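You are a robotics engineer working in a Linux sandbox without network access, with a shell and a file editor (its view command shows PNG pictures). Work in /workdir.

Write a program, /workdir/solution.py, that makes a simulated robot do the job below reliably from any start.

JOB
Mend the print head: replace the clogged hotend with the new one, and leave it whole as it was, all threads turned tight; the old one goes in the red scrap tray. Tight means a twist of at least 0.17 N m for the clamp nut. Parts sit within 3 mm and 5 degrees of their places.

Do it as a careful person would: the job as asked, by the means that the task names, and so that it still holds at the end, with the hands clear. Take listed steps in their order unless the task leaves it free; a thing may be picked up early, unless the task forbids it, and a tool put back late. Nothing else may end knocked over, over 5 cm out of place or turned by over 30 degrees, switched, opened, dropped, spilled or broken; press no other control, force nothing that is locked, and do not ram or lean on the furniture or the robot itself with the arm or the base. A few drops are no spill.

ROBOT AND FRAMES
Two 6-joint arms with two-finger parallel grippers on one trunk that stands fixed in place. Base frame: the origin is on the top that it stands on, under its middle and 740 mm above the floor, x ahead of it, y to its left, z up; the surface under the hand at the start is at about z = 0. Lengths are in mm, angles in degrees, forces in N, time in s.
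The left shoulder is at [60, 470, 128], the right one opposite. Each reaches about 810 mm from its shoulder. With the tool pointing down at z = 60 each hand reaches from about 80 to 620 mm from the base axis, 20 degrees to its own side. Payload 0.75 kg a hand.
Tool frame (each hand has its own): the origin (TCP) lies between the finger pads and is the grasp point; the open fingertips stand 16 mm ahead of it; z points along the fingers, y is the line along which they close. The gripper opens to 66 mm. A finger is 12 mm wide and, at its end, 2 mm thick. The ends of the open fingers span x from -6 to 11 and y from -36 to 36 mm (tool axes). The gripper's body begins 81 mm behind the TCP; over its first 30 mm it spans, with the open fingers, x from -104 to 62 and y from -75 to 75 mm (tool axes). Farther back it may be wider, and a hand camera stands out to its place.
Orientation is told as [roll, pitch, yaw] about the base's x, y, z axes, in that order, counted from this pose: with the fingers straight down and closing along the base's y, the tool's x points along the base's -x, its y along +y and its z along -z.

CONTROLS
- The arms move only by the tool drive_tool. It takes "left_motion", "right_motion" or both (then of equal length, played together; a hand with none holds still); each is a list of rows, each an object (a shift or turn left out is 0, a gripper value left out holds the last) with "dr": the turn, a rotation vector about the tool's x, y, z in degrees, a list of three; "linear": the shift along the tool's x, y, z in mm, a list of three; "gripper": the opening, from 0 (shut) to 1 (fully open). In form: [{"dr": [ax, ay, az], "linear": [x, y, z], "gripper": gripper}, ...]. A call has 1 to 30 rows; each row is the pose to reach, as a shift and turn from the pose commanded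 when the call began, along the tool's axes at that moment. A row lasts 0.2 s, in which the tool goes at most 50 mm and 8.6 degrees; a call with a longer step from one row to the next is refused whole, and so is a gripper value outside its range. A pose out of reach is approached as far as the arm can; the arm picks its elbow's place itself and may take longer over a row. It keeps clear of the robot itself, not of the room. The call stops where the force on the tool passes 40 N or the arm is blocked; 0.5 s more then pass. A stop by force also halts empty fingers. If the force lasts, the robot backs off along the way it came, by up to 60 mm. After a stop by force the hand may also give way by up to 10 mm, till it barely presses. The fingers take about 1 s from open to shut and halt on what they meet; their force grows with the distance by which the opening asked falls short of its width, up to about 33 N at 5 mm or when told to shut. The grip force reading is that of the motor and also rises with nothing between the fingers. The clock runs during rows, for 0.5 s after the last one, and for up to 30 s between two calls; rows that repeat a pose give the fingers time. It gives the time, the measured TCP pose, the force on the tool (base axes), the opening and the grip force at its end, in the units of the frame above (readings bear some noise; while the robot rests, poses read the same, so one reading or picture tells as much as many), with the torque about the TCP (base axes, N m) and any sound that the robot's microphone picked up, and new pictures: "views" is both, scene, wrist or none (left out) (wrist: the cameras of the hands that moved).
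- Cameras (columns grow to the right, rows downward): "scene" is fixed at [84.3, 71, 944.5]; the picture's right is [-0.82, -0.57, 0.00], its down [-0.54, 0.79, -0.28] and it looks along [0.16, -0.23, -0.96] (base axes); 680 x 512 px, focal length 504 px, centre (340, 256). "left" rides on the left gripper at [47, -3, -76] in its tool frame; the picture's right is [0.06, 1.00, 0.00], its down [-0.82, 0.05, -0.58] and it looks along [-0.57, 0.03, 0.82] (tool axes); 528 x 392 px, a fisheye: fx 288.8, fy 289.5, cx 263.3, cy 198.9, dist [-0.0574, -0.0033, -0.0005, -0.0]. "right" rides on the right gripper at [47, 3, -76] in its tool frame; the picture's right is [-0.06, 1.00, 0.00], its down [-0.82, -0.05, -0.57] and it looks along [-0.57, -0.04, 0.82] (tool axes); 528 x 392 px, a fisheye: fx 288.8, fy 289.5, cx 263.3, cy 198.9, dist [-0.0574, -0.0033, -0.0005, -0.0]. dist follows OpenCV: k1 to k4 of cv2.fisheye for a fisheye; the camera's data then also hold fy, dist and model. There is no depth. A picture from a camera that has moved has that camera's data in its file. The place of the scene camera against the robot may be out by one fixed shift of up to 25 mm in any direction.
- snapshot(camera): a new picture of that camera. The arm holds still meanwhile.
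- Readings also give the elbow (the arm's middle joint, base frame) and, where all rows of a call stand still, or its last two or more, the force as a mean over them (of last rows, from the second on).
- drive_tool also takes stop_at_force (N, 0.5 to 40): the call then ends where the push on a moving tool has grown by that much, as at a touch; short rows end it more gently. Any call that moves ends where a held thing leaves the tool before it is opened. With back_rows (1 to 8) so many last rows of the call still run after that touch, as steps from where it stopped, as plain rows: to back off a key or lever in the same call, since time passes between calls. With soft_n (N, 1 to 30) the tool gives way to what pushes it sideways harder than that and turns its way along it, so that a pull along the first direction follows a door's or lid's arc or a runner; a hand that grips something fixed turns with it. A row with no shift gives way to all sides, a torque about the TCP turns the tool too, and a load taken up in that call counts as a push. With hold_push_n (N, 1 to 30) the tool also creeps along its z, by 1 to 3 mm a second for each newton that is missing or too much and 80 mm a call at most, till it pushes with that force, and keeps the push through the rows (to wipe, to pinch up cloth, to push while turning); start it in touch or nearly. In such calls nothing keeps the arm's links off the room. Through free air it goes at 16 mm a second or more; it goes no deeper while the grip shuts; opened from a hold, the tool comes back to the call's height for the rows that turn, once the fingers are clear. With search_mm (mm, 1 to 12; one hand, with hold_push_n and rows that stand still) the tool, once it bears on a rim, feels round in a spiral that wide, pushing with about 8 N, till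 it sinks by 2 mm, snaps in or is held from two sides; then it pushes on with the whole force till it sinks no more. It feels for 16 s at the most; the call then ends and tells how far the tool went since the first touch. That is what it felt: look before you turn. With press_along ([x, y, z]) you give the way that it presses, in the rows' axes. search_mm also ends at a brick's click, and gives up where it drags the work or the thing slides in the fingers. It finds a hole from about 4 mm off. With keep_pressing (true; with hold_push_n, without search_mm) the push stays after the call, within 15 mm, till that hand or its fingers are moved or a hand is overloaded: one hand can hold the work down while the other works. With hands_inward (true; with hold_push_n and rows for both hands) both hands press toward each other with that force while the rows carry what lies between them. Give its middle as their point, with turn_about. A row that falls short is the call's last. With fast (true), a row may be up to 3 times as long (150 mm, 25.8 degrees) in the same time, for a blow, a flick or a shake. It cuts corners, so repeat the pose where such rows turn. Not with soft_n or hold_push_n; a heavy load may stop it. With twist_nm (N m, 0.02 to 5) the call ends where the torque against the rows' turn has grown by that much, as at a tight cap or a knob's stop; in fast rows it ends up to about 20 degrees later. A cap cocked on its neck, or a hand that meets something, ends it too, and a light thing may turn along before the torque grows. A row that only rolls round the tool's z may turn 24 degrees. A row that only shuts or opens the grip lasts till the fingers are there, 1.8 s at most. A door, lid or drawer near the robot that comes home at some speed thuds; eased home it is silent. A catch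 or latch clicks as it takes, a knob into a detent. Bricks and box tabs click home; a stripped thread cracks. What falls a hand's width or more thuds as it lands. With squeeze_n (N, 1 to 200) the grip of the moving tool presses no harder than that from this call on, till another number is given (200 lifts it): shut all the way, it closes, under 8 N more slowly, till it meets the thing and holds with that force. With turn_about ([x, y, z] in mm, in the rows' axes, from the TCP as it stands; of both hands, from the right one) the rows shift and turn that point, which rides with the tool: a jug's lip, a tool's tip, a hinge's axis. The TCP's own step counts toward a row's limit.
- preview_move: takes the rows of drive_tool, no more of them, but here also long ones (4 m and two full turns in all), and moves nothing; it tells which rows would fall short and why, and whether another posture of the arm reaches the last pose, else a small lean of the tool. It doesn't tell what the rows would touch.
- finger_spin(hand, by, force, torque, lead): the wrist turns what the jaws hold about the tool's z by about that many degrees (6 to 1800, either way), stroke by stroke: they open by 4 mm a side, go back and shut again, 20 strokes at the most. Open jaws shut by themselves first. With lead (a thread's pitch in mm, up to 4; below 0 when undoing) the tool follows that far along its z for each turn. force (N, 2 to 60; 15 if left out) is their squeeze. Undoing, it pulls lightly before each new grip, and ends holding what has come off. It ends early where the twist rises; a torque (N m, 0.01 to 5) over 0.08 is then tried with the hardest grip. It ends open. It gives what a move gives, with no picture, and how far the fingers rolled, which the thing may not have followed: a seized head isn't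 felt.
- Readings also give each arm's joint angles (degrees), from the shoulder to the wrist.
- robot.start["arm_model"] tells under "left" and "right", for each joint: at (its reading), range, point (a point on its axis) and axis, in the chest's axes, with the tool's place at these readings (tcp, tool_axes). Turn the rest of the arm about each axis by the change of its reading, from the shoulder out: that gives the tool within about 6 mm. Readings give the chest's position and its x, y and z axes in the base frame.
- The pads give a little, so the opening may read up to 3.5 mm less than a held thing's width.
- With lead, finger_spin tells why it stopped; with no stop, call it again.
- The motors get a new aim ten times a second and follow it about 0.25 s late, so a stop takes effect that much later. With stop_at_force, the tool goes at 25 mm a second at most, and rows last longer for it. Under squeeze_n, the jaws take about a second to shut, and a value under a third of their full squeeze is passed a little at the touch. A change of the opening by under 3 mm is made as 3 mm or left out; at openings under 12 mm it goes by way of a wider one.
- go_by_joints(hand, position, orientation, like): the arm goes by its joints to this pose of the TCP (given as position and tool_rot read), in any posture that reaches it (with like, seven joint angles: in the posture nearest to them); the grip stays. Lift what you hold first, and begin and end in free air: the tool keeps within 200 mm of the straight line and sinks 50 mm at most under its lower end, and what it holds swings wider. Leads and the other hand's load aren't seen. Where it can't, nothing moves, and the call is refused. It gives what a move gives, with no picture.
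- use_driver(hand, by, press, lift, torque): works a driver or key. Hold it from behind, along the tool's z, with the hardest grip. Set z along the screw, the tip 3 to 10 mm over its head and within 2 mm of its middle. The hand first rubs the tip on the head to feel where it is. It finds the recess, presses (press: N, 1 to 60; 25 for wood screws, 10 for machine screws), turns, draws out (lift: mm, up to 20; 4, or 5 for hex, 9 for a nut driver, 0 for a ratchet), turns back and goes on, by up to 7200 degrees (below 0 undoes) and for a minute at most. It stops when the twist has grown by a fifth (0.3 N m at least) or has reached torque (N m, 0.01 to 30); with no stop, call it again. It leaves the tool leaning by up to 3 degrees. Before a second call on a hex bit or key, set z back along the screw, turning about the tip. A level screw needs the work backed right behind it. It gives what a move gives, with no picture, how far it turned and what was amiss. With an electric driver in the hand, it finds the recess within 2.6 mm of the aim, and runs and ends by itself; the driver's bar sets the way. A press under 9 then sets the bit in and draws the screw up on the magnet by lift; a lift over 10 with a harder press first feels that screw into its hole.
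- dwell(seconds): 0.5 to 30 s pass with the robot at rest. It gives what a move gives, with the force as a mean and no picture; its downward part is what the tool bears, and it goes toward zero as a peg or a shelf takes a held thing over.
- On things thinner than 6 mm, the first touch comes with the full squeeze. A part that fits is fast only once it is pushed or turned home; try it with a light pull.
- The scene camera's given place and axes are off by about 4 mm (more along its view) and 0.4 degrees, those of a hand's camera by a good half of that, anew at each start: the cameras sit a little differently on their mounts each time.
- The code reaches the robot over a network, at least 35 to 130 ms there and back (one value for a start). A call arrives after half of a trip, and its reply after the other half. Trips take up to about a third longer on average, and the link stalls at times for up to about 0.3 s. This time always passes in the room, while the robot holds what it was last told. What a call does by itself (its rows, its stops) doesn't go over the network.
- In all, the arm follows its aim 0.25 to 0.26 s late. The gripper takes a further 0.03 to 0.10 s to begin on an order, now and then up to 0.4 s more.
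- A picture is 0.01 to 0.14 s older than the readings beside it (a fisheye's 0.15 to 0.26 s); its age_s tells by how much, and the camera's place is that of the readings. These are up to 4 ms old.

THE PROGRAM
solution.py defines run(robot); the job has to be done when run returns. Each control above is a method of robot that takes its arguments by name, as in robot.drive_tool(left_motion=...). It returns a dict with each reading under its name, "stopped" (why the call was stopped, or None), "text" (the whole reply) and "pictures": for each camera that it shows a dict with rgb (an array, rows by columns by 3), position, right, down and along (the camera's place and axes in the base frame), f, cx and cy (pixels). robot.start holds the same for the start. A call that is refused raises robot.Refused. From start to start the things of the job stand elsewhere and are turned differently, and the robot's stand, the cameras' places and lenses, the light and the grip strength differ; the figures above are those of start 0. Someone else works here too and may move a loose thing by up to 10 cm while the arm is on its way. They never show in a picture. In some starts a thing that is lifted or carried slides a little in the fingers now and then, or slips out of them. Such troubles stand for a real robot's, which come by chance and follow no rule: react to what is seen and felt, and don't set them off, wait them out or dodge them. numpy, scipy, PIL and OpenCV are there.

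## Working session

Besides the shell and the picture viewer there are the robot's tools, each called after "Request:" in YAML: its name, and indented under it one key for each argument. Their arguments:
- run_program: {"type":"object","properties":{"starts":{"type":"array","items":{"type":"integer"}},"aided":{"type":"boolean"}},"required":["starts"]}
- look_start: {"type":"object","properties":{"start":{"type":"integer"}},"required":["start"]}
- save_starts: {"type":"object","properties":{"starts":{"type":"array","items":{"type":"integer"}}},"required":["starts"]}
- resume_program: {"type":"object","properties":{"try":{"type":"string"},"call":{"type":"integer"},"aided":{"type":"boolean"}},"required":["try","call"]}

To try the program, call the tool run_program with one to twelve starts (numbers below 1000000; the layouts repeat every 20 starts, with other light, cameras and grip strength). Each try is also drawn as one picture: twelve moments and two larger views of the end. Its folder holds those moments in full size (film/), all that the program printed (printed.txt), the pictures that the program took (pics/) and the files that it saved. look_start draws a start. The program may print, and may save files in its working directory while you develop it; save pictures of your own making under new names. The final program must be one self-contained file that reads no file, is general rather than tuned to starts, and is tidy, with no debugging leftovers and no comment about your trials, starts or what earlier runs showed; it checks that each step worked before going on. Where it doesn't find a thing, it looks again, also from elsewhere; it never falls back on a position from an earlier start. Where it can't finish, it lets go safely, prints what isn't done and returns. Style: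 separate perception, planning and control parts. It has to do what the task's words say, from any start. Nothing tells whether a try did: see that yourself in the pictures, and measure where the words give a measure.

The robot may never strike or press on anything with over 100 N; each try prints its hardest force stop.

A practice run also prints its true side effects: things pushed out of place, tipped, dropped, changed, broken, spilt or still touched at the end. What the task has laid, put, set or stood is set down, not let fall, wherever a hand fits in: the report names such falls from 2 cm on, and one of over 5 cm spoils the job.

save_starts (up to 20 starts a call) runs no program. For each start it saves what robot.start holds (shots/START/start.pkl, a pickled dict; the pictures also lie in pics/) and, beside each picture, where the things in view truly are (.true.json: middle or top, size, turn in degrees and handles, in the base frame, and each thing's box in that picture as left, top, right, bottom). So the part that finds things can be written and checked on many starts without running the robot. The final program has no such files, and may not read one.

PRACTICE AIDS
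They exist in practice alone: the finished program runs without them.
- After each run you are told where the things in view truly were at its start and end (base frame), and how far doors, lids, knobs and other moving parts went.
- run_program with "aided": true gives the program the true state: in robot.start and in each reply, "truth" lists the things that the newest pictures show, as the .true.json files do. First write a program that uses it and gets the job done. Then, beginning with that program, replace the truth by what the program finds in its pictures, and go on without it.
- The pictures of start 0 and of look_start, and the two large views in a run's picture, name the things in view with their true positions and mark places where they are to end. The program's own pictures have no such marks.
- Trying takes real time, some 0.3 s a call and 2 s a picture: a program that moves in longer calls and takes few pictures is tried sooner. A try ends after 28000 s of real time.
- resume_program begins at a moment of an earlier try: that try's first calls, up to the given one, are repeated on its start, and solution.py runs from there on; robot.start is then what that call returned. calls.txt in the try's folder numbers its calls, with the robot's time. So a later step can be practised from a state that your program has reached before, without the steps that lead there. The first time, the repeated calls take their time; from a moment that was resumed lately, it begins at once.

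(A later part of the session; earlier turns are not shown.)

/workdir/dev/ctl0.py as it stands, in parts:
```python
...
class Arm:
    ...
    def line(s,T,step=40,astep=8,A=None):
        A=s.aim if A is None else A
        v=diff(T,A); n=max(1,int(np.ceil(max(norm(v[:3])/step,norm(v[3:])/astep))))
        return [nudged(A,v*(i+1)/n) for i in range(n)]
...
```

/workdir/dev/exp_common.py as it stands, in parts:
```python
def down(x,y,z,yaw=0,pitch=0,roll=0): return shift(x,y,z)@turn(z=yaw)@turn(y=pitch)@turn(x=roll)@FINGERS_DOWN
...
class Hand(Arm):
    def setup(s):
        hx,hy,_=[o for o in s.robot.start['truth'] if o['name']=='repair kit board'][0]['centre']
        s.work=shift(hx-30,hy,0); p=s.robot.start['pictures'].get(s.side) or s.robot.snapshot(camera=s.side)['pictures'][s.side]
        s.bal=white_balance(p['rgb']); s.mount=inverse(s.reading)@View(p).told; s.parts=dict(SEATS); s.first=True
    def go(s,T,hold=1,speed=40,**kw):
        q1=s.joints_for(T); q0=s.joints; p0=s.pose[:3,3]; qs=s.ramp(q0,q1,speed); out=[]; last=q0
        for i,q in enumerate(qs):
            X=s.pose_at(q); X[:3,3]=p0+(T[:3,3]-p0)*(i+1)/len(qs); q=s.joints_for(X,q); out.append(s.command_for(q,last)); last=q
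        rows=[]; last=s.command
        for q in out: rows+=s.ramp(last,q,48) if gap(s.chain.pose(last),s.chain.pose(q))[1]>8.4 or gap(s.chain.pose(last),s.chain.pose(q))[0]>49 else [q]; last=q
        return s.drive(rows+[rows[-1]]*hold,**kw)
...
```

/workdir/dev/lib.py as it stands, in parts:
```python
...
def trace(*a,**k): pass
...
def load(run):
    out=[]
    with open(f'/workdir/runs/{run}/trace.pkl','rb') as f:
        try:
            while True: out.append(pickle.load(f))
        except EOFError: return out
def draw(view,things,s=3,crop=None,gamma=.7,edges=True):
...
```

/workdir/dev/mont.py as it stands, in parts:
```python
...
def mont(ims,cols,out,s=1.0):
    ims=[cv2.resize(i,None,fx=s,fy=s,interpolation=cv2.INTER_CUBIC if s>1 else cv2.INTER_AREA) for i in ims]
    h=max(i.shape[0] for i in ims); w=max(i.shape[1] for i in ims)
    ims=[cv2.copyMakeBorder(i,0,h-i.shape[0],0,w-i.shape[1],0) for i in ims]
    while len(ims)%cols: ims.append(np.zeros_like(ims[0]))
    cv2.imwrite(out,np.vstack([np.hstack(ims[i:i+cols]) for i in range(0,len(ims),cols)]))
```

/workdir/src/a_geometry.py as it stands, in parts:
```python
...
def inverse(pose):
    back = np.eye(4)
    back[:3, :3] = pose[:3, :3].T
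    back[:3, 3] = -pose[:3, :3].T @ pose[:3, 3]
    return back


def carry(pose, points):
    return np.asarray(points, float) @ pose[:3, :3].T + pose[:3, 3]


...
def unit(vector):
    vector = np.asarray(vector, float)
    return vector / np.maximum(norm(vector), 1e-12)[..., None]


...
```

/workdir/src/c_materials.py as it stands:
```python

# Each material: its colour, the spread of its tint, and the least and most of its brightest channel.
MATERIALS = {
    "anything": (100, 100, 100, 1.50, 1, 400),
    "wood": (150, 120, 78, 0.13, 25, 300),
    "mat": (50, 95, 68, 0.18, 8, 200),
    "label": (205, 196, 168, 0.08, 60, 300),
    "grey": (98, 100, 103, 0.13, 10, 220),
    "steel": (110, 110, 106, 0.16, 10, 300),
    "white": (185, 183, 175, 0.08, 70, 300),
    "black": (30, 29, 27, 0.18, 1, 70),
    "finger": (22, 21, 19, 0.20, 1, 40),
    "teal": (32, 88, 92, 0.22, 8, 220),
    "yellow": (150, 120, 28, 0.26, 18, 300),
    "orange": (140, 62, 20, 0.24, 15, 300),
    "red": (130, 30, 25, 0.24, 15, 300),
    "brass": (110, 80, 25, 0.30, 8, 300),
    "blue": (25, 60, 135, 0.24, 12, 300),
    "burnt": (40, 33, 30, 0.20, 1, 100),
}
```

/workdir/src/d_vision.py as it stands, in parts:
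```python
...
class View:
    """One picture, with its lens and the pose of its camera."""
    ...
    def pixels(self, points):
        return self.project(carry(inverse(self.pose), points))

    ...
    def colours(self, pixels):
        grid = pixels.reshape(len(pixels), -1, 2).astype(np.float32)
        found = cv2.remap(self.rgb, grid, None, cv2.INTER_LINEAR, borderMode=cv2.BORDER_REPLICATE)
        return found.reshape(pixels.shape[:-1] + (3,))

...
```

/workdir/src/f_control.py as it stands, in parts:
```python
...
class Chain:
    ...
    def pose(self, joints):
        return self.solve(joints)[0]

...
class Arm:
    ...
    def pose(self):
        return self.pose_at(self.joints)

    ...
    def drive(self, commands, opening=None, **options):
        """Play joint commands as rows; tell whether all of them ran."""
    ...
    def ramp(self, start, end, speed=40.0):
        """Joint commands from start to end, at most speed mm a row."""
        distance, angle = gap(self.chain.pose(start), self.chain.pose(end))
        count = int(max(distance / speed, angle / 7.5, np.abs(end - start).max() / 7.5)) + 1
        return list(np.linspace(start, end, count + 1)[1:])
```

```bash
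cd /workdir && cat dev/debug.py dev/exp_common.py dev/mkexp.sh dev/last.sh dev/lib.py dev/fitlib.py; sed -n '/^def run/,$p' solution.py
```

```text
import pickle, atexit
np.set_printoptions(precision=2, suppress=True, linewidth=200)
_log = None
def trace(kind, **data):
    global _log
    if _log is None: _log = open('trace.pkl', 'wb')
    if 'reply' in data: data['reply'] = {k: v for k, v in data['reply'].items() if k not in ('pictures', 'arm_model')}
    pickle.dump(dict(kind=kind, **data), _log); _log.flush()
def dbg(*a):
    with open('dbg.txt', 'a') as f: print(*[('%.2f' % x if isinstance(x, (float, np.floating)) else x) for x in a], file=f)
def down(x,y,z,yaw=0,pitch=0,roll=0): return shift(x,y,z)@turn(z=yaw)@turn(y=pitch)@turn(x=roll)@FINGERS_DOWN
def white_balance(rgb):
    colours = rgb.reshape(-1, 3).astype(float)
    grey = colours[(colours.max(1) > 50) & (norm(tint_of(colours)[:, :2]) < 0.3)]
    return 1 / np.median(grey / grey[:, 1:2], 0)
def hide_fingers(view, mount, opening):
    hidden = np.zeros(view.clear.shape, np.uint8)
    for solid in fingers(opening).solids:
        lines = np.linspace(solid.corners[:, None], solid.corners[None], 7).reshape(-1, 3)
        cv2.fillConvexPoly(hidden, cv2.convexHull(view.project(carry(inverse(mount), lines)).round().astype(np.int32)), 1)
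    view.clear = cv2.dilate(hidden, np.ones((5, 5), np.uint8)) == 0
class Hand(Arm):
    def setup(s):
        hx,hy,_=[o for o in s.robot.start['truth'] if o['name']=='repair kit board'][0]['centre']
        s.work=shift(hx-30,hy,0); p=s.robot.start['pictures'].get(s.side) or s.robot.snapshot(camera=s.side)['pictures'][s.side]
        s.bal=white_balance(p['rgb']); s.mount=inverse(s.reading)@View(p).told; s.parts=dict(SEATS); s.first=True
    def go(s,T,hold=1,speed=40,**kw):
        q1=s.joints_for(T); q0=s.joints; p0=s.pose[:3,3]; qs=s.ramp(q0,q1,speed); out=[]; last=q0
        for i,q in enumerate(qs):
            X=s.pose_at(q); X[:3,3]=p0+(T[:3,3]-p0)*(i+1)/len(qs); q=s.joints_for(X,q); out.append(s.command_for(q,last)); last=q
        rows=[]; last=s.command
        for q in out: rows+=s.ramp(last,q,48) if gap(s.chain.pose(last),s.chain.pose(q))[1]>8.4 or gap(s.chain.pose(last),s.chain.pose(q))[0]>49 else [q]; last=q
        return s.drive(rows+[rows[-1]]*hold,**kw)
    def to(s,T,**kw): s.go(T,hold=0,speed=kw.pop('speed',25)); s.settle(T,**kw)
    def grip(s,w,n=2,**kw): s.drive([s.command]*n,opening=w,**kw); dbg('grip',w,s.opening,s.reply[s.side+'_finger_force'])
    def pic(s):
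        r=s.robot.snapshot(camera=s.side); s.p=r['pictures'][s.side]; s.truth=r.get('truth'); return View(s.p,s.bal)
    def calibrate(s):
        v=s.pic(); v.pose=s.mount; f=Fit([v],fingers(s.opening),np.eye(4),(2,2,2,.2,.2,.2),reaches=(16,8,4,2),pivot=s.mount)
        s.mount=inverse(f.pose)@s.mount; dbg('mount',to_vector(s.mount),f.score,f.doubt)
        trace('pic',tag='cal',side=s.side,pic=s.p,bal=s.bal,mount=s.mount,w=s.opening,cam=s.pose@s.mount,parts=dict(s.parts))
    def look(s,tag=''):
        v=s.pic(); hide_fingers(v,s.mount,s.opening); v.pose=s.pose@s.mount
        oth=[(SHAPES[k],p) for k,p in s.parts.items()]
        if s.first:
            f=max((Fit([v],KIT,np.eye(4),(8,8,8,4,4,4),oth,(24,12,6,3),pivot=s.pose,start=v.pose@turn(a,b,0)@inverse(v.pose)) for a in (-4,0,4) for b in (-4,0,4)),key=lambda f:f.score)
        else: f=Fit([v],KIT,np.eye(4),(2,2,2,1,1,1),oth,(6,3),pivot=s.pose)
        s.first=False; seen=inverse(f.pose)@s.pose
        if f.score>.25: s.correct(seen,f.doubt+.05)
        dbg('look',tag,f.score,f.support,'innov',f.state,'doubt',f.doubt,'pos',s.pose[:3,3])
        v.pose=seen@s.mount
        trace('pic',tag=tag,side=s.side,pic=s.p,bal=s.bal,mount=s.mount,w=s.opening,cam=v.pose,parts=dict(s.parts),truth=s.truth,q=s.joints)
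        return v
    def say(s,tag): dbg(tag,'t',s.reply['time'],'pose',to_vector(s.pose@FINGERS_DOWN),'lag',s.command-s.joints,'F',s.force,'M',s.torque,'w',s.opening)
#!/bin/bash
cd /workdir; cat src/a_geometry.py dev/debug.py src/b_shapes.py src/c_materials.py src/c_parts.py src/d_vision.py src/f_control.py dev/exp_common.py - > solution.py
#!/bin/bash
cat ${1:-$(ls -d /workdir/runs/* | tail -1)}/dbg.txt | sed 's/  */ /g; s/\[ /[/g; s/ \]/]/g'
import glob as _g, pickle, sys, time, json
for _f in sorted(_g.glob('/workdir/src/*.py')): exec(compile(open(_f).read(),_f,'exec'))
sys.path.insert(0,'/workdir/dev')
from mont import mont
np.set_printoptions(precision=2,suppress=True,linewidth=220)
def trace(*a,**k): pass
def dbg(*a): pass
def load(run):
    out=[]
    with open(f'/workdir/runs/{run}/trace.pkl','rb') as f:
        try:
            while True: out.append(pickle.load(f))
        except EOFError: return out
def draw(view,things,s=3,crop=None,gamma=.7,edges=True):
    im=(255*(np.clip(view.rgb[...,::-1],0,255)/255.)**gamma).astype(np.uint8)
    im=cv2.resize(im,None,fx=s,fy=s,interpolation=cv2.INTER_CUBIC)
    for i,(sh,po) in enumerate(things if edges else []):
        e=Edges(view,sh,po,things[:i]+things[i+1:],2)
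        if not len(e.index): continue
        m,v=e.pulls(np.zeros(len(e.index)),1.5); v=v/np.maximum(e.weights,1e-6)
        for p,vv in zip(e.pixels,v):
            q=((p+.5)*s-.5).round().astype(int); im[q[1]:q[1]+1+(s>3),q[0]:q[0]+1+(s>3)]=(0,255,0) if vv>.25 else (255,0,255)
    if crop is not None:
        c,h=crop; h=np.broadcast_to(h,2); c=view.pixels(np.array(c,float)); im=cv2.getRectSubPix(im,(int(2*h[0]*s)|1,int(2*h[1]*s)|1),tuple(map(float,(c*s).round())))
    return im[::-1,::-1].copy()
def plot(series,out,cols=3,size=(400,300)):
    ims=[]
    for title,curves in series:
        im=np.full((size[1],size[0],3),255,np.uint8); al=np.vstack([np.c_[x,y] for x,y in curves]); lo,hi=al.min(0),al.max(0)
        for k,(x,y) in enumerate(curves):
            p=((np.c_[x,y]-lo)/(hi-lo+1e-9)*[size[0]-20,-(size[1]-50)]+[10,size[1]-10]).astype(np.int32); c=[(200,0,0),(0,0,200),(0,150,0),(0,0,0)][k%4]
            cv2.polylines(im,[p],False,c,1,cv2.LINE_AA); [cv2.circle(im,tuple(map(int,q)),2,c,-1) for q in p]
        cv2.putText(im,f'{title} x {lo[0]:.2f}..{hi[0]:.2f} y {lo[1]:.2f}..{hi[1]:.2f}',(5,15),0,.45,(0,0,0),1,cv2.LINE_AA); ims.append(im)
    mont(ims,cols,out)
for _f in ('a_geometry','b_shapes','c_materials','d_vision'): exec(open(f'/workdir/src/{_f}.py').read())
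import pickle,sys,time,json
sys.path.insert(0,'/workdir/dev')
from mont import mont
np.set_printoptions(precision=2,suppress=True,linewidth=200)
def tool(r,side):
    T=np.eye(4); T[:3,:3]=Rotation.from_euler('xyz',r[side+'_tool_rot'],degrees=True).as_matrix(); T=T@FINGERS_DOWN; T[:3,3]=r[side+'_position']; return T
MOUNT0={'left':to_pose([46.6,-2.5,-76.6,-28.1,-26.45,83.65]),'right':to_pose([47.3,3.,-76.4,-26.85,-28.53,90.2])}
def mask_fingers(view,mount,w,m=2.5):
    hid=np.zeros(view.clear.shape,np.uint8)
    for sg in (-1,1):
        for pts in ([(6+m,-m,13+m),(-5-m,-m,13+m),(6+m,1+m,13+m),(18+m,-m,-42),(19+m,19+m,-42),(-20,-m,-56),(-20,19,-56)],
                    [(x,y,z) for x,z in ((19+m,-42),(26+m,-48),(29+m,-57),(20,-75),(-20,-75),(-20,-42)) for y in (-m,21+m)]):
            P=np.array(pts,float); P[:,1]=sg*(P[:,1]+w/2)
            t=np.linspace(0,1,7)[:,None,None,None]; P=(P[:,None]*t+P[None]*(1-t)).reshape(-1,3)
            cv2.fillConvexPoly(hid,cv2.convexHull(view.project(carry(inverse(mount),P)).round().astype(np.int32)),1)
    view.clear=hid==0
def draw(view,things,s=3,crop=None,gamma=.7,edges=True):
    im=(255*(np.clip(view.rgb[...,::-1],0,255)/255.)**gamma).astype(np.uint8)
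    im=cv2.resize(im,None,fx=s,fy=s,interpolation=cv2.INTER_CUBIC)
    for i,(sh,po) in enumerate(things if edges else []):
        e=Edges(view,sh,po,things[:i]+things[i+1:],2)
        if not len(e.index): continue
        m,v=e.pulls(np.zeros(len(e.index)),1.5); v=v/e.weights
        for p,vv in zip(e.pixels,v):
            q=((p+.5)*s-.5).round().astype(int); im[q[1]:q[1]+1+(s>3),q[0]:q[0]+1+(s>3)]=(0,255,0) if vv>.25 else (255,0,255)
    if crop is not None:
        c,h=crop; h=np.broadcast_to(h,2); c=view.pixels(np.array(c,float)); im=cv2.getRectSubPix(im,(int(2*h[0]*s)|1,int(2*h[1]*s)|1),tuple(map(float,(c*s).round())))
    return im[::-1,::-1].copy()
def fit_camera(view,shape,slack=(8,8,8,4,4,4),reaches=(24,12,6,3),pose=np.eye(4)):
    f=Fit([view],shape,pose,slack,reaches=reaches,pivot=view.pose)
    view.pose=pose@inverse(f.pose)@view.pose
    return f
def bundle(views,build,P,free,iters=3,reach=3,sig=2.0):
    """views have .key; build(P,key) gives a Shape in the frame of view.pose"""
    P=dict(P)
    for it in range(iters):
        keys={v.key for v in views}; S={k:build(P,k) for k in keys}; D={}
        for k in keys:
            s=S[k]; d=[]
            first=np.cumsum([0]+[len(o.starts) for o in s.solids]); ix=first[s.owner]+s.edge
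            for n in free:
                s2=build({**P,n:P[n]+.02},k); a=np.vstack([o.starts for o in s2.solids])[ix]; b=np.vstack([o.ends for o in s2.solids])[ix]
                d.append(a+(b-a)*s.part[:,None])
            D[k]=d
        H=np.eye(len(free))/sig**2; g=np.zeros(len(free)); sc=[]; rms=[]
        for v in views:
            f=fit_camera(v,S[v.key],reaches=(3,)); sc.append(f.score); rms.append(np.sqrt((f.misses**2*f.votes).sum()/f.votes.sum()))
            e=Edges(v,S[v.key],np.eye(4),(),reach); m,w=e.pulls(np.zeros(len(e.index)),max(1.5,reach*(1-it/max(iters-1,1))))
            A=np.stack([((v.pixels(d[e.index])-e.pixels)*e.across).sum(1)/.02 for d in D[v.key]],1)
            B=np.stack([e.moved(to_pose(.01*a))/.01 for a in np.eye(6)],1)
            K=np.linalg.inv(B.T*w@B+1e-4*np.eye(6)); AB=A.T*w@B
            H+=A.T*w@A-AB@K@AB.T; g+=A.T*w@m-AB@K@(B.T*w@m)
        dx=np.linalg.solve(H,g); sd=np.sqrt(np.diag(np.linalg.inv(H)))
        for n,d in zip(free,dx): P[n]+=d
    print('score',np.array(sc),'rms %.2f'%np.mean(rms))
    print(', '.join(f'{n}={P[n]:.2f}'+(f'(+-{s:.1f})' if s>.25 else '') for n,s in zip(free,sd)))
    return P
def run(robot):
    L=Hand(robot,'left'); A=Hand(robot,'right'); L.setup(); A.setup()
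    trace('start',start=robot.start)
    L.go(down(20,420,220))
    A.go(down(20,-90,140)); A.grip(44); A.calibrate(); A.grip(66)
    A.go(down(-15,-10,105)); A.look(); A.to(down(-28,0,85)); A.look()
    A.to(down(-28,0,70)); A.look(); A.to(down(-28,0,52),speed=10); A.look(); A.say('pre')
    A.grip(48,n=3); A.say('gripped'); A.look('gripped')
    for z in (54,56,58,60,63,66,70,76,84,92):
        A.go(down(-28,0,z),hold=2); A.say('lift%d'%z)
        if z in (58,66,92): A.look('lift')
    A.parts.pop('shroud')
    A.go(down(93,-110,92),speed=25); A.to(down(93,-110,54),speed=12,across=1,height=1); A.look('park')
    for z in (50,48,46,45):
        A.go(down(93,-110,z),hold=2); A.say('down%d'%z)
    A.grip(66); A.go(down(93,-110,95)); A.parts['shroud']=shift(90,-110,9.3); A.look('parked')
```

View /workdir/start0/pics/000_scene.png

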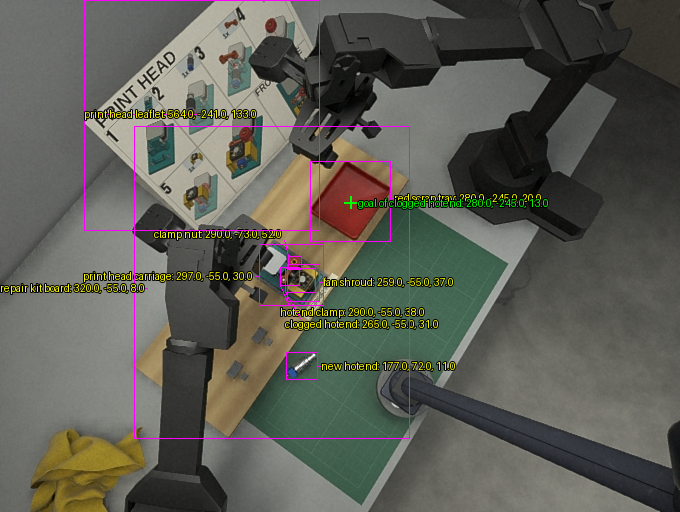

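```bash
cd /workdir && ls runs/008_start0 runs/008_start0/film runs/008_start0/pics; cat shots/0/pics/*scene*.true.json | head -c 5000; dev/last.sh runs/008_start0
```

```text
runs/008_start0:
calls.txt
dbg.txt
film
film.png
pics
printed.txt
solution.py
trace.pkl

runs/008_start0/film:
00_0s.png
01_6s.png
02_11s.png
03_17s.png
04_22s.png
05_27s.png
06_27s.png
07_34s.png
08_39s.png
09_45s.png
10_51s.png
11_55s.png

runs/008_start0/pics:
000_left.json
000_left.png
000_right.json
000_right.png
000_scene.json
000_scene.png
005_right.json
005_right.png
008_right.json
008_right.png
027_right.json
027_right.png
030_right.json
030_right.png
036_right.json
036_right.png
038_right.json
038_right.png
043_right.json
043_right.png
047_right.json
047_right.png
053_right.json
053_right.png
058_right.json
058_right.png
066_right.json
066_right.png
{"time_s": 0.0, "things": [{"name": "new hotend", "centre": [177.0, 72.0, 11.0], "size": [22.0, 64.0, 22.0], "yaw": -19.0, "tilt": 112, "foot_top_z": [-3.0, 25.0], "box": [286, 352, 317, 379]}, {"name": "hotend clamp", "centre": [290.0, -55.0, 38.0], "size": [50.0, 14.0, 14.0], "yaw": -90.0, "tilt": 0, "foot_top_z": [31.0, 45.0], "box": [280, 267, 299, 285]}, {"name": "clamp nut", "centre": [290.0, -73.0, 52.0], "size": [24.0, 23.0, 14.0], "yaw": -90.0, "tilt": 0, "foot_top_z": [45.0, 59.0], "box": [288, 256, 301, 269]}, {"name": "fan shroud", "centre": [259.0, -55.0, 37.0], "size": [56.0, 32.0, 43.0], "yaw": -90.0, "tilt": 0, "foot_top_z": [15.0, 58.0], "box": [287, 264, 319, 301]}, {"name": "clogged hotend", "centre": [265.0, -55.0, 31.0], "size": [22.0, 64.0, 22.0], "yaw": -90.0, "tilt": 0, "foot_top_z": [20.0, 42.0], "box": [285, 268, 315, 292]}, {"name": "red scrap tray", "top": [280.0, -245.0, 13.0], "size": [124.0, 104.0], "yaw": -90.0},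 {"name": "print head carriage", "centre": [297.0, -55.0, 30.0], "size": [68.0, 119.0, 43.0], "yaw": -90.0, "tilt": 0, "foot_top_z": [9.0, 52.0], "box": [259, 244, 323, 305]}, {"name": "repair kit board", "centre": [320.0, -55.0, 8.0], "size": [600.0, 220.0, 16.0], "yaw": -90.0, "tilt": 0, "foot_top_z": [0.0, 17.0], "box": [134, 126, 409, 438]}, {"name": "red scrap tray", "centre": [280.0, -245.0, 20.0], "size": [130.0, 110.0, 22.0], "yaw": -90.0, "tilt": 0, "foot_top_z": [9.0, 31.0], "box": [310, 161, 390, 241]}, {"name": "print head leaflet", "centre": [564.0, -241.0, 133.0], "size": [420.0, 193.0, 265.0], "yaw": -95.0, "tilt": 0, "foot_top_z": [0.0, 265.0], "box": [84, 0, 319, 230]}]}grip 44 43.90 0.10
mount [46.86 4.34 -76.63 -26.9 -28.66 90.23] 0.62 [0.28 0.26 0.3 0.16 0.17 0.1]
grip 66 66.00 0.10
look 0.50 228.87 innov [-3.68 -8.07 -0.98 1.45 2.16 3.65] doubt [0.38 0.54 0.3 0.33 0.22 0.1] pos [-19.79 -3.09 101.32]
NOT settled [0.75 0.23 -0.31 0.16 0.08 0.01]
look 0.56 281.06 innov [0.58 -0.38 0.25 0.09 -0.02 -0.03] doubt [0.23 0.39 0.24 0.28 0.17 0.09] pos [-28.44 0.98 85.44]
settled 1 [-0.25 -0.23 -0.04 -0.21 0.08 -0.11]
look 0.58 301.48 innov [0.33 0.1 -0.13 -0.01 -0.01 0.] doubt [0.17 0.3 0.2 0.26 0.15 0.09] pos [-27.5 0.1 69.95]
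settled 3 [0.08 -0.34 -0.44 -0.22 0.06 -0.06]
look 0.60 284.96 innov [0.24 -0.01 -0. -0.05 -0.04 -0.04] doubt [0.11 0.22 0.17 0.24 0.14 0.08] pos [-27.89 0.29 52.44]
pre t 28.30 pose [-27.89 0.29 52.44 0.21 -0.05 0.03] lag [0.19 -0.22 0.17 0.17 -0.05 -0.01] F [1.1 1.1 0.8] M [-0.04 0.02 -0.01] w 66.00
grip 48 55.50 33.40
gripped t 29.90 pose [-27.89 0.29 52.44 0.21 -0.05 0.03] lag [0.19 -0.22 0.17 0.17 -0.05 -0.01] F [0.4 1. 0.8] M [-0.01 0. 0.02] w 55.50
look gripped 0.60 275.03 innov [-0.06 0.03 -0.01 0.06 -0.04 -0.] doubt [0.11 0.23 0.17 0.26 0.14 0.08] pos [-27.92 0.28 52.43]
lift54 t 31.20 pose [-28.71 -0.52 52.79 -0.18 -0.03 0.23] lag [0.1 -0.79 -0.4 0.09 0.29 0.19] F [0.5 1.3 -3.9] M [0.11 0.08 0.06] w 55.50
lift56 t 32.50 pose [-28.78 -0.74 54.85 -0.38 0.17 0.23] lag [-0.02 -0.91 -0.33 0.44 -0.03 0.36] F [-1. -1.2 -5.6] M [0.1 -0.01 0.1] w 55.50
lift58 t 33.70 pose [-28.47 -0.55 56.02 -0.48 0.27 0.22] lag [-0.02 -1.22 -0.15 0.26 -0.33 0.58] F [0.6 -1.1 -4.2] M [0.1 0.05 0.06] w 55.50
look lift 0.49 236.23 innov [1.4 -0.81 -0.85 -0.14 -1.6 0.05] doubt [0.18 0.29 0.22 0.32 0.21 0.09] pos [-27.78 -0.44 55.61]
lift60 t 35.00 pose [-27.9 0.08 55.94 -0.37 0.24 -0.21] lag [0.22 -1.76 0.5 -0.03 -0.49 0.42] F [2.5 3.9 -2.7] M [-0.06 0.16 0.02] w 55.50
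lift63 t 36.30 pose [-27.81 0.81 63.46 0.32 -0.18 -0.34] lag [0.18 -1.59 -0.23 0.02 0.26 0.02] F [0.8 2.6 -5.1] M [0.12 0.1 -0.02] w 55.50
lift66 t 37.60 pose [-29.25 -1.92 64.15 -0.47 0.15 -0.43] lag [-0.05 -1.67 -0.53 0.45 0.12 -0.49] F [1.5 0.9 -5.5] M [0.06 0.08 -0.02] w 55.50
look lift 0.43 207.90 innov [-0.43 -0.23 0.56 -0.02 0.13 0.03] doubt [0.17 0.44 0.31 0.39 0.18 0.09] pos [-29.52 -1.77 64.41]
lift70 t 39.00 pose [-29.33 0.42 70.43 -0.06 0.3 0.07] lag [-0.11 -1.7 -0.33 0.17 -0.13 -0.39] F [1.8 1.6 -4.5] M [-0.05 0.11 0.01] w 55.50
lift76 t 40.20 pose [-28.21 -0.13 75.96 -0.18 -0.1 0.26] lag [-0.19 -1.71 -0.36 0.08 -0.11 -0.22] F [1. 1.1 -4.8] M [0.03 0.12 0.02] w 55.50
lift84 t 41.40 pose [-28.14 -0.68 82.74 0.14 0.38 -0.17] lag [0.02 -1.67 -0.68 -0.04 0.18 -0.07] F [-0.3 0.9 -6.] M [0.1 0.05 0.02] w 55.50
lift92 t 42.70 pose [-26.81 -0.74 92.16 -0.08 0.08 -0.09] lag [0.31 -1.72 -0.56 -0.27 0. 0.04] F [-0.4 0.9 -5.1] M [0.07 0.09 0.] w 55.50
look lift 0.32 156.49 innov [-0.47 -0.28 0.38 0.02 0.13 0.06] doubt [0.38 0.69 0.49 0.43 0.27 0.11] pos [-27.06 -0.59 92.35]
settled 1 [0.24 -0.24 0.01 0.15 0.04 0.02]
look park 0.31 47.03 innov [-0.84 1.38 -0.5 -0.45 -0.03 0.08] doubt [0.82 1.21 0.95 0.46 0.72 0.32] pos [91.9 -110.93 53.66]
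down50 t 48.60 pose [93.06 -108.41 52.03 0.34 -0.33 -0.1] lag [-0.02 0.4 0.02 0.09 -0.18 -0.35] F [-1. -0.5 1.8] M [-0.18 0.22 -0.01] w 55.50
down48 t 49.90 pose [93.05 -108.31 51.93 0.34 -0.33 -0.1] lag [-0.15 0.74 0.19 -0.3 -0.39 -0.58] F [-1. 0.4 5.4] M [-0.31 0.27 -0.1] w 55.50
down46 t 51.10 pose [93.15 -108.21 51.83 0.34 -0.33 -0.1] lag [-0.29 1.21 0.52 -0.3 -0.79 -0.81] F [-2. 0. 13.3] M [-0.61 0.31 -0.12] w 55.50
down45 t 52.30 pose [93.35 -108. 51.65 0.43 -0.43 -0.] lag [-0.42 1.79 0.85 -0.29 -1.15 -0.94] F [-4.8 -2.5 20.7] M [-0.74 0.31 -0.16] w 55.50
grip 66 66.00 0.10
look parked 0.37 64.66 innov [-0.21 0.87 0.71 0.15 -0.16 0.22] doubt [0.83 1.18 0.83 0.41 0.5 0.25] pos [92.94 -113.11 85.93]
```

View /workdir/runs/008_start0/film.png

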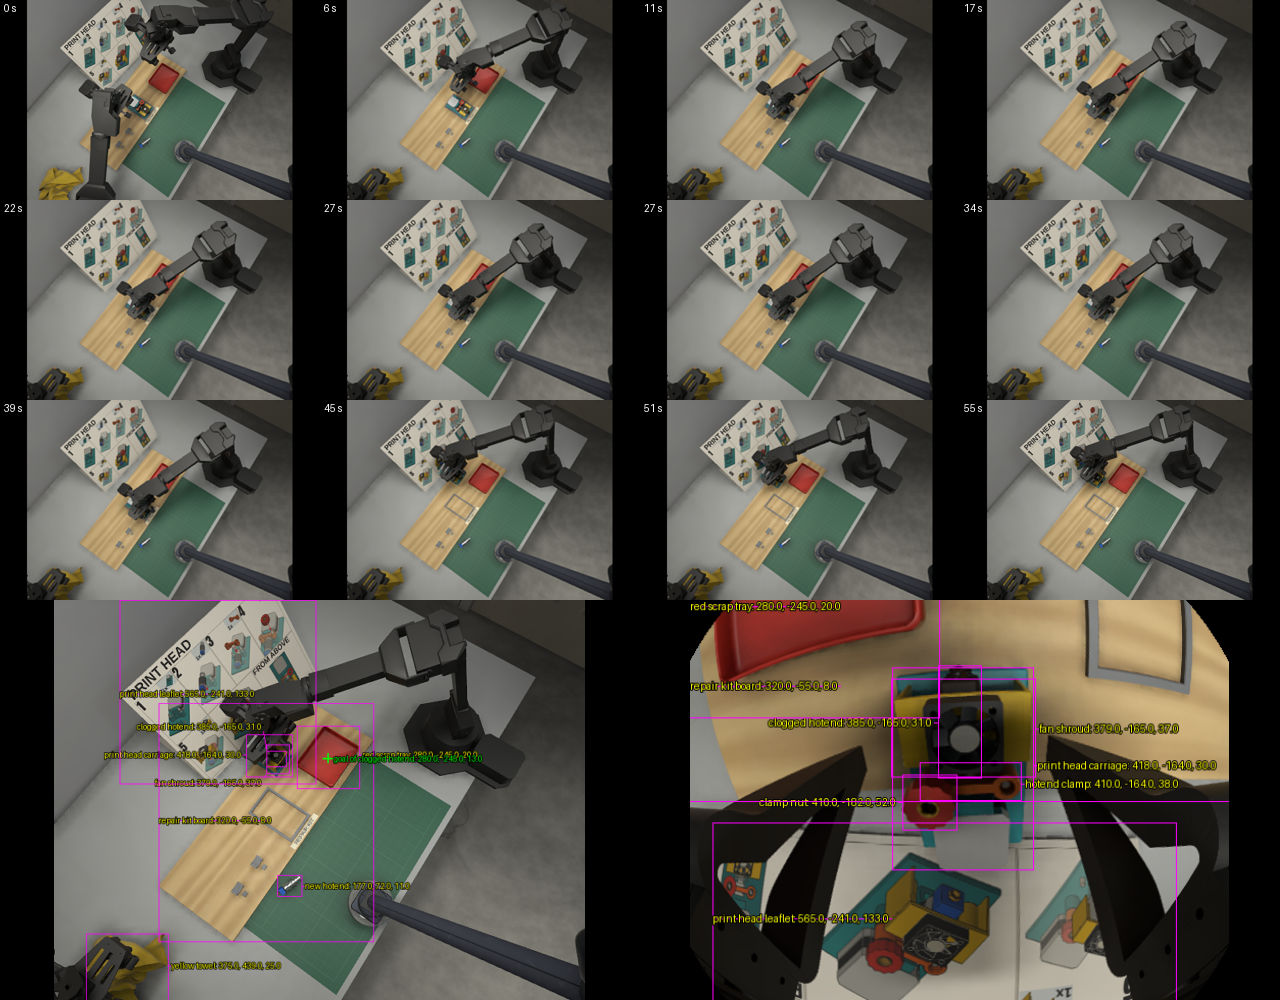

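```bash
cd /workdir && cat dev/mont.py && python3 -c "
exec(open('dev/lib.py').read())
T=load('008_start0')
P=[t for t in T if t['kind']=='pic']
ims=[]
for t in [P[1],P[3],P[8],P[-1]]:
    v=View(t['pic'],t['bal']); v.pose=t['cam']; ims.append(draw(v,[],s=2))
mont(ims,2,'view/a.png')
st=[t for t in T if t['kind']=='start'][0]['start']
print(st['arm_model'])
"
```

```text
import sys,cv2,numpy as np
def mont(ims,cols,out,s=1.0):
    ims=[cv2.resize(i,None,fx=s,fy=s,interpolation=cv2.INTER_CUBIC if s>1 else cv2.INTER_AREA) for i in ims]
    h=max(i.shape[0] for i in ims); w=max(i.shape[1] for i in ims)
    ims=[cv2.copyMakeBorder(i,0,h-i.shape[0],0,w-i.shape[1],0) for i in ims]
    while len(ims)%cols: ims.append(np.zeros_like(ims[0]))
    cv2.imwrite(out,np.vstack([np.hstack(ims[i:i+cols]) for i in range(0,len(ims),cols)]))
{'left': {'at': [62.2, 32.13, 0.01, 35.04, -0.01, 113.76, 61.85], 'range': [[-175.0, 175.0], [-104.0, 70.0], [0.0, 0.0], [2.0, 178.0], [-175.0, 175.0], [-105.0, 126.0], [-175.0, 175.0]], 'point': [[60.0, 470.0, -48.0], [60.0, 470.0, 0.0], [60.0, 470.0, 0.0], [157.9, 284.2, 222.4], [243.9, 121.2, 300.0], [286.8, 39.7, 338.8], [286.1, 41.2, 234.1]], 'axis': [[0.0, 0.0, -1.0], [0.8846, 0.4663, 0.0], [0.0, 0.0, 0.0], [0.8846, 0.4663, 0.0], [-0.4298, 0.8153, -0.3881], [0.8846, 0.4664, 0.0002], [0.0074, -0.0144, 0.9999]], 'slides': [False, False, False, False, False, False, False], 'tcp': [285.4, 42.5, 139.1], 'tool_axes': [[-1.0, 0.0052, 0.0067], [0.0053, 0.9999, 0.0144], [-0.0066, 0.0144, -0.9999]]}, 'right': {'at': [49.2, 0.11, 0.0, 72.39, 0.03, 108.37, 48.99], 'range': [[-175.0, 175.0], [-104.0, 70.0], [0.0, 0.0], [2.0, 178.0], [-175.0, 175.0], [-105.0, 126.0], [-175.0, 175.0]], 'point': [[60.0, -470.0, -48.0], [60.0, -470.0, 0.0], [60.0, -470.0, 0.0], [99.3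, -424.5, 299.9], [223.9, -280.1, 360.0], [286.2, -207.9, 390.1], [285.2, -209.0, 285.4]], 'axis': [[0.0, 0.0, 1.0], [-0.757, 0.6534, 0.0], [0.0, 0.0, 0.0], [-0.757, 0.6534, 0.0], [0.6231, 0.722, 0.3006], [-0.7571, 0.6533, 0.0005], [-0.0103, -0.0112, -0.9999]], 'slides': [False, False, False, False, False, False, False], 'tcp': [284.2, -210.1, 190.4], 'tool_axes': [[-1.0, -0.003, 0.0096], [-0.0031, 0.9999, -0.0112], [-0.0095, -0.0112, -0.9999]]}}
```

View /workdir/view/a.png

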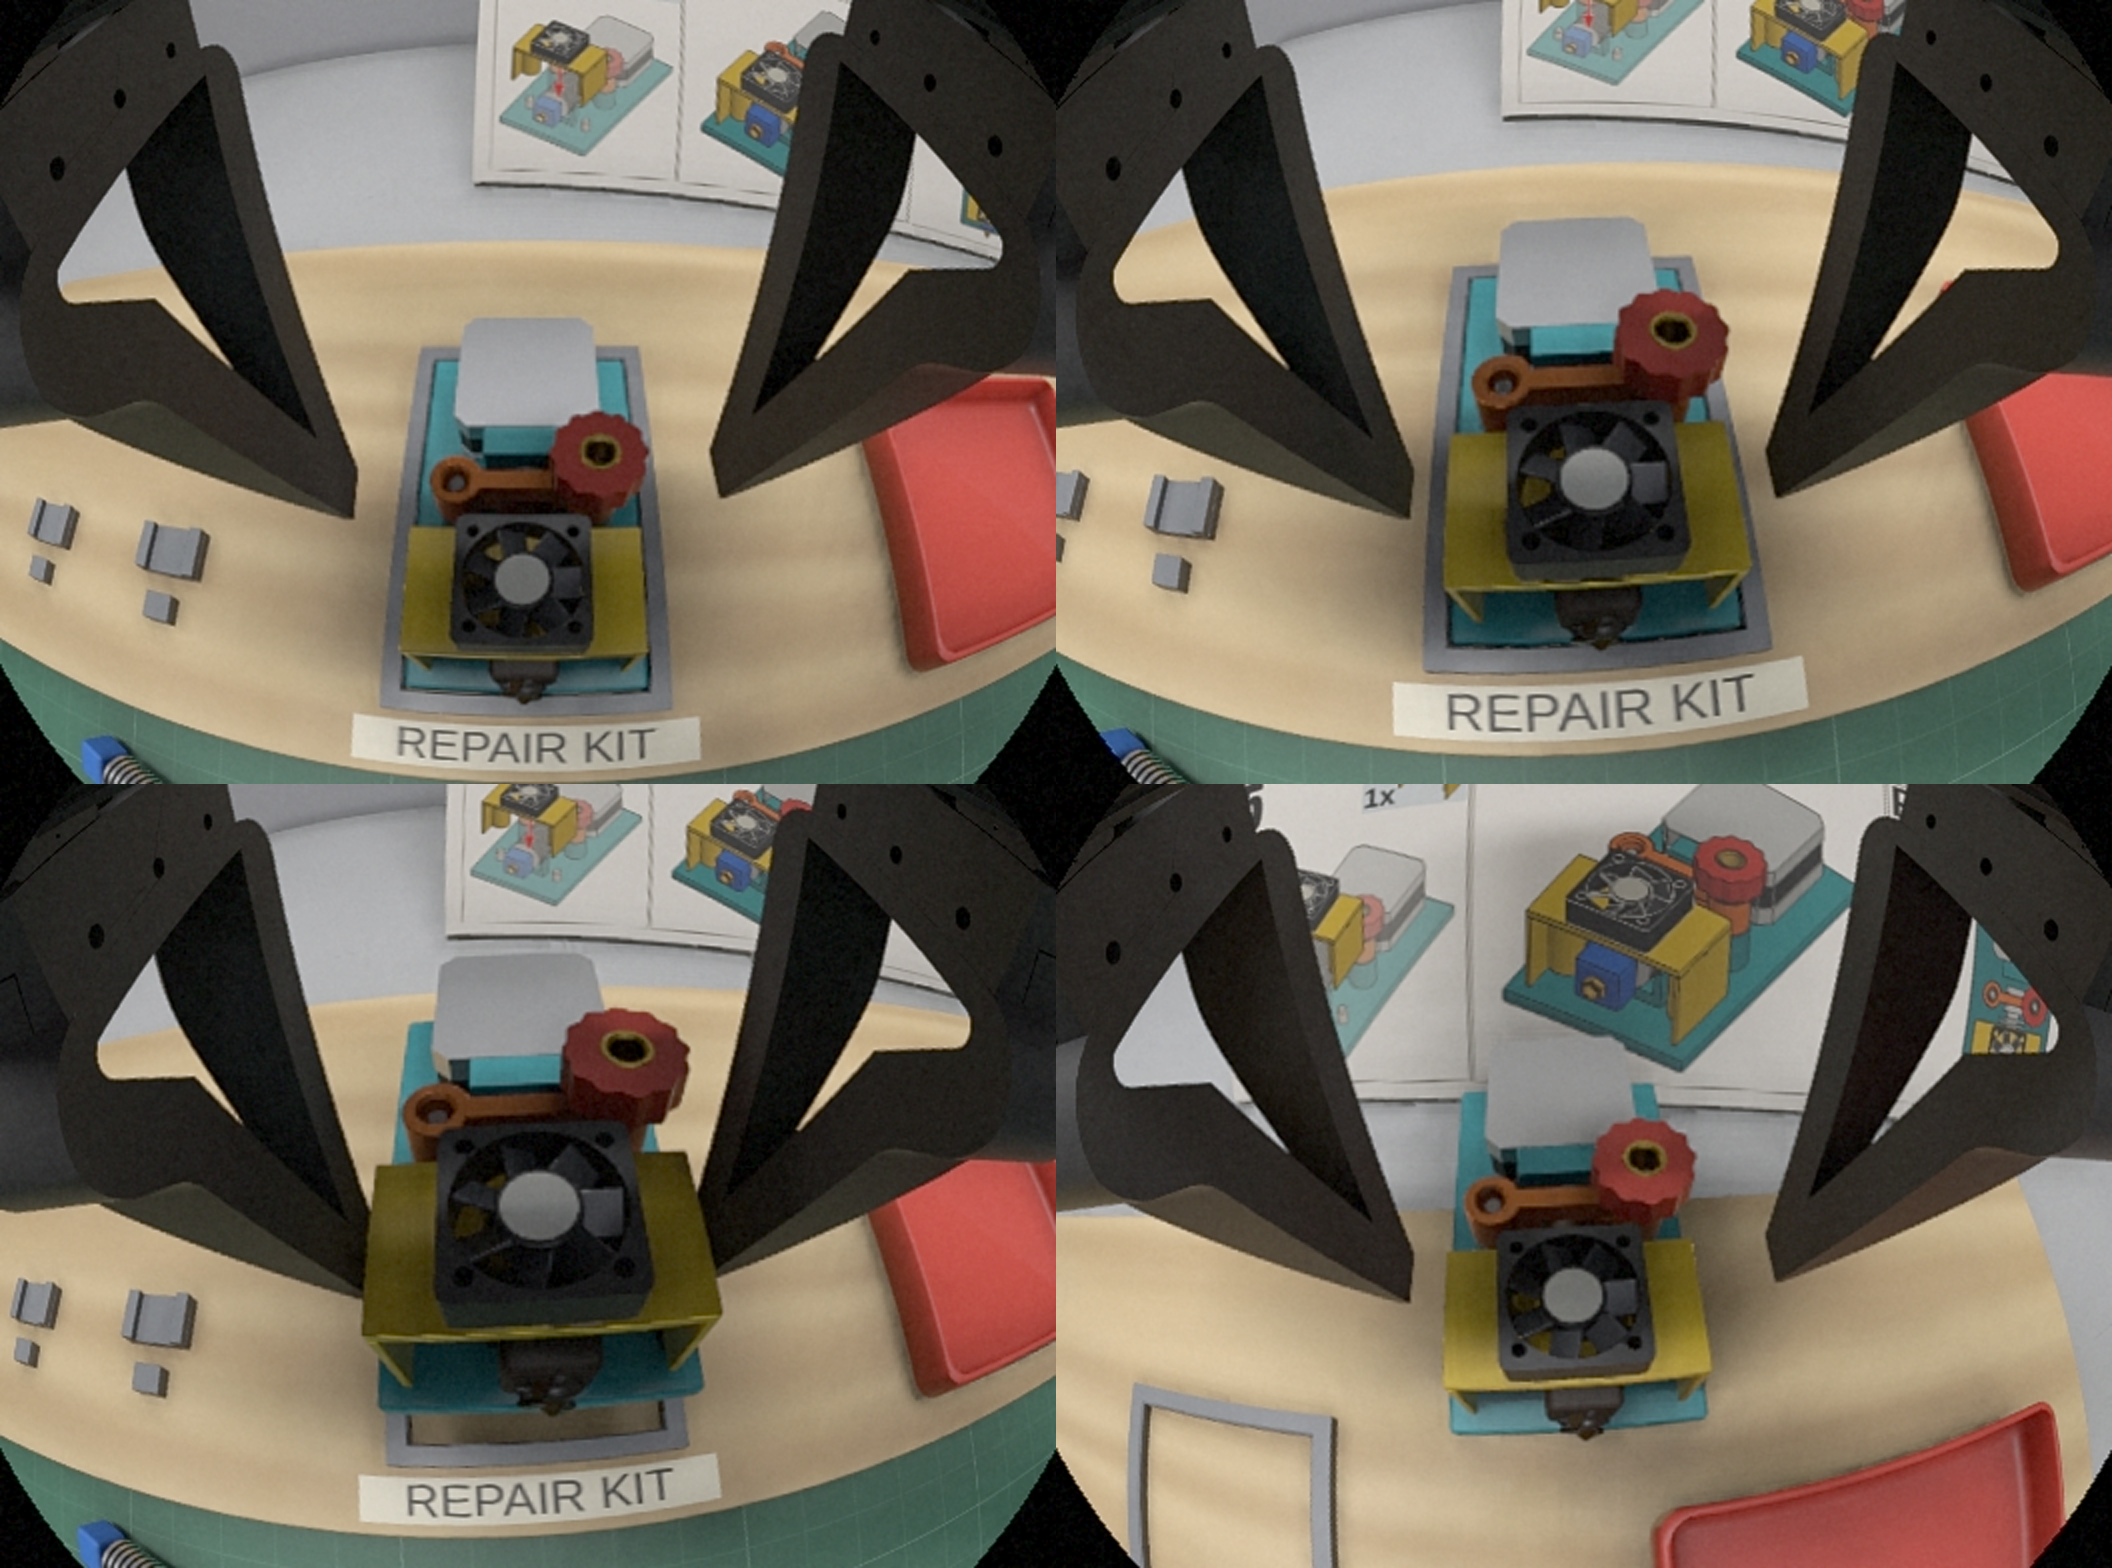

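```bash
cd /workdir && dev/mkexp.sh <<'EOF'
def run(robot):
    L=Hand(robot,'left'); A=Hand(robot,'right'); L.setup(); A.setup()
    trace('start',start=robot.start)
    L.go(down(20,420,220))
    A.work=np.eye(4)
    for roll,w in ((0,66),(0,0),(90,0),(180,0),(-90,0)):
        q=np.array([62.,5.,70.,0.,10.,roll*0.94])
        A.drive(A.ramp(A.command,q)+[q]*3,opening=w)
        p=robot.snapshot(camera='scene')['pictures']['scene']
        trace('scene',pic=p,tool=A.reading,q=A.joints,w=w)
EOF
```

```text
(no output)
```

Request:
run_program:
  starts: [0]
  aided: true

```text
start 0: the program ran to its end; ended at 26 s after 12 calls; force stops 0; side effects: none; picture: runs/009_start0/film.png
truly, at the start (base frame, mm): new hotend middle [177.0, 72.0, 11.0], turned -19.0 degrees; hotend clamp middle [290.0, -55.0, 38.0], turned -90.0 degrees; clamp nut middle [290.0, -73.0, 52.0], turned -90.0 degrees; fan shroud middle [259.0, -55.0, 37.0], turned -90.0 degrees; clogged hotend middle [265.0, -55.0, 31.0], turned -90.0 degrees; red scrap tray top [280.0, -245.0, 13.0], turned -90.0 degrees; print head carriage middle [297.0, -55.0, 30.0], turned -90.0 degrees; repair kit board middle [320.0, -55.0, 8.0], turned -90.0 degrees; red scrap tray middle [280.0, -245.0, 20.0], turned -90.0 degrees; print head leaflet middle [564.0, -241.0, 133.0], turned -95.0 degrees
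truly, at the end (base frame, mm): new hotend middle [177.0, 72.0, 11.0], turned -19.0 degrees; hotend clamp middle [290.0, -55.0, 38.0], turned -90.0 degrees; clamp nut middle [290.0, -73.0, 52.0], turned -90.0 degrees; fan shroud middle [259.0, -55.0, 37.0], turned -90.0 degrees; clogged hotend middle [265.0, -55.0, 31.0], turned -90.0 degrees; red scrap tray top [280.0, -245.0, 13.0], turned -90.0 degrees; yellow towel middle [375.0, 439.0, 25.0], its own corners [[405.0, 539.0, 8.0], [305.0, 458.0, 1.0], [349.0, 318.0, 3.0], [424.0, 486.0, 15.0]], 20% lying open
```

```bash
cd /workdir && cat > /tmp/g.py <<'EOF'
exec(open('dev/lib.py').read())
T=load('009_start0')
ims=[]
for t in [t for t in T if t['kind']=='scene']:
    v=View(t['pic']); tool=t['tool']
    look=unit(carry(inverse(tool),v.pose[:3,3])-[0,0,-80]); print(look)
    ax=0 if abs(look[0])<abs(look[1]) else 1
    a,z=np.meshgrid(np.arange(-130,130,.5),np.arange(-290,40,.5))
    P=np.zeros(a.shape+(3,)); P[...,ax]=a; P[...,2]=z
    im=v.colours(v.pixels(carry(tool,P)))
    im=(255*(np.clip(im[...,::-1],0,255)/255.)**.55).astype(np.uint8).copy()
    for g in range(-120,121,20): cv2.line(im,(2*(g+130),0),(2*(g+130),8 if g%100 else 700),(0,0,255),1); cv2.putText(im,str(g),(2*(g+130)-10,20),0,.35,(0,0,255))
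    for g in range(-280,41,20): cv2.line(im,(0,2*(g+290)),(8 if g%100 else 700,2*(g+290)),(0,0,255),1); cv2.putText(im,str(g),(10,2*(g+290)),0,.35,(0,0,255))
    cv2.putText(im,'xy'[ax],(480,60),0,1,(0,0,255))
    ims.append(im)
mont(ims,3,'view/a.png')
EOF
python3 /tmp/g.py
```

```text
[-0.88  0.46  0.05]
[-0.88  0.47  0.06]
[0.39 0.92 0.06]
[ 0.95 -0.29  0.06]
[-0.55 -0.84  0.06]
```

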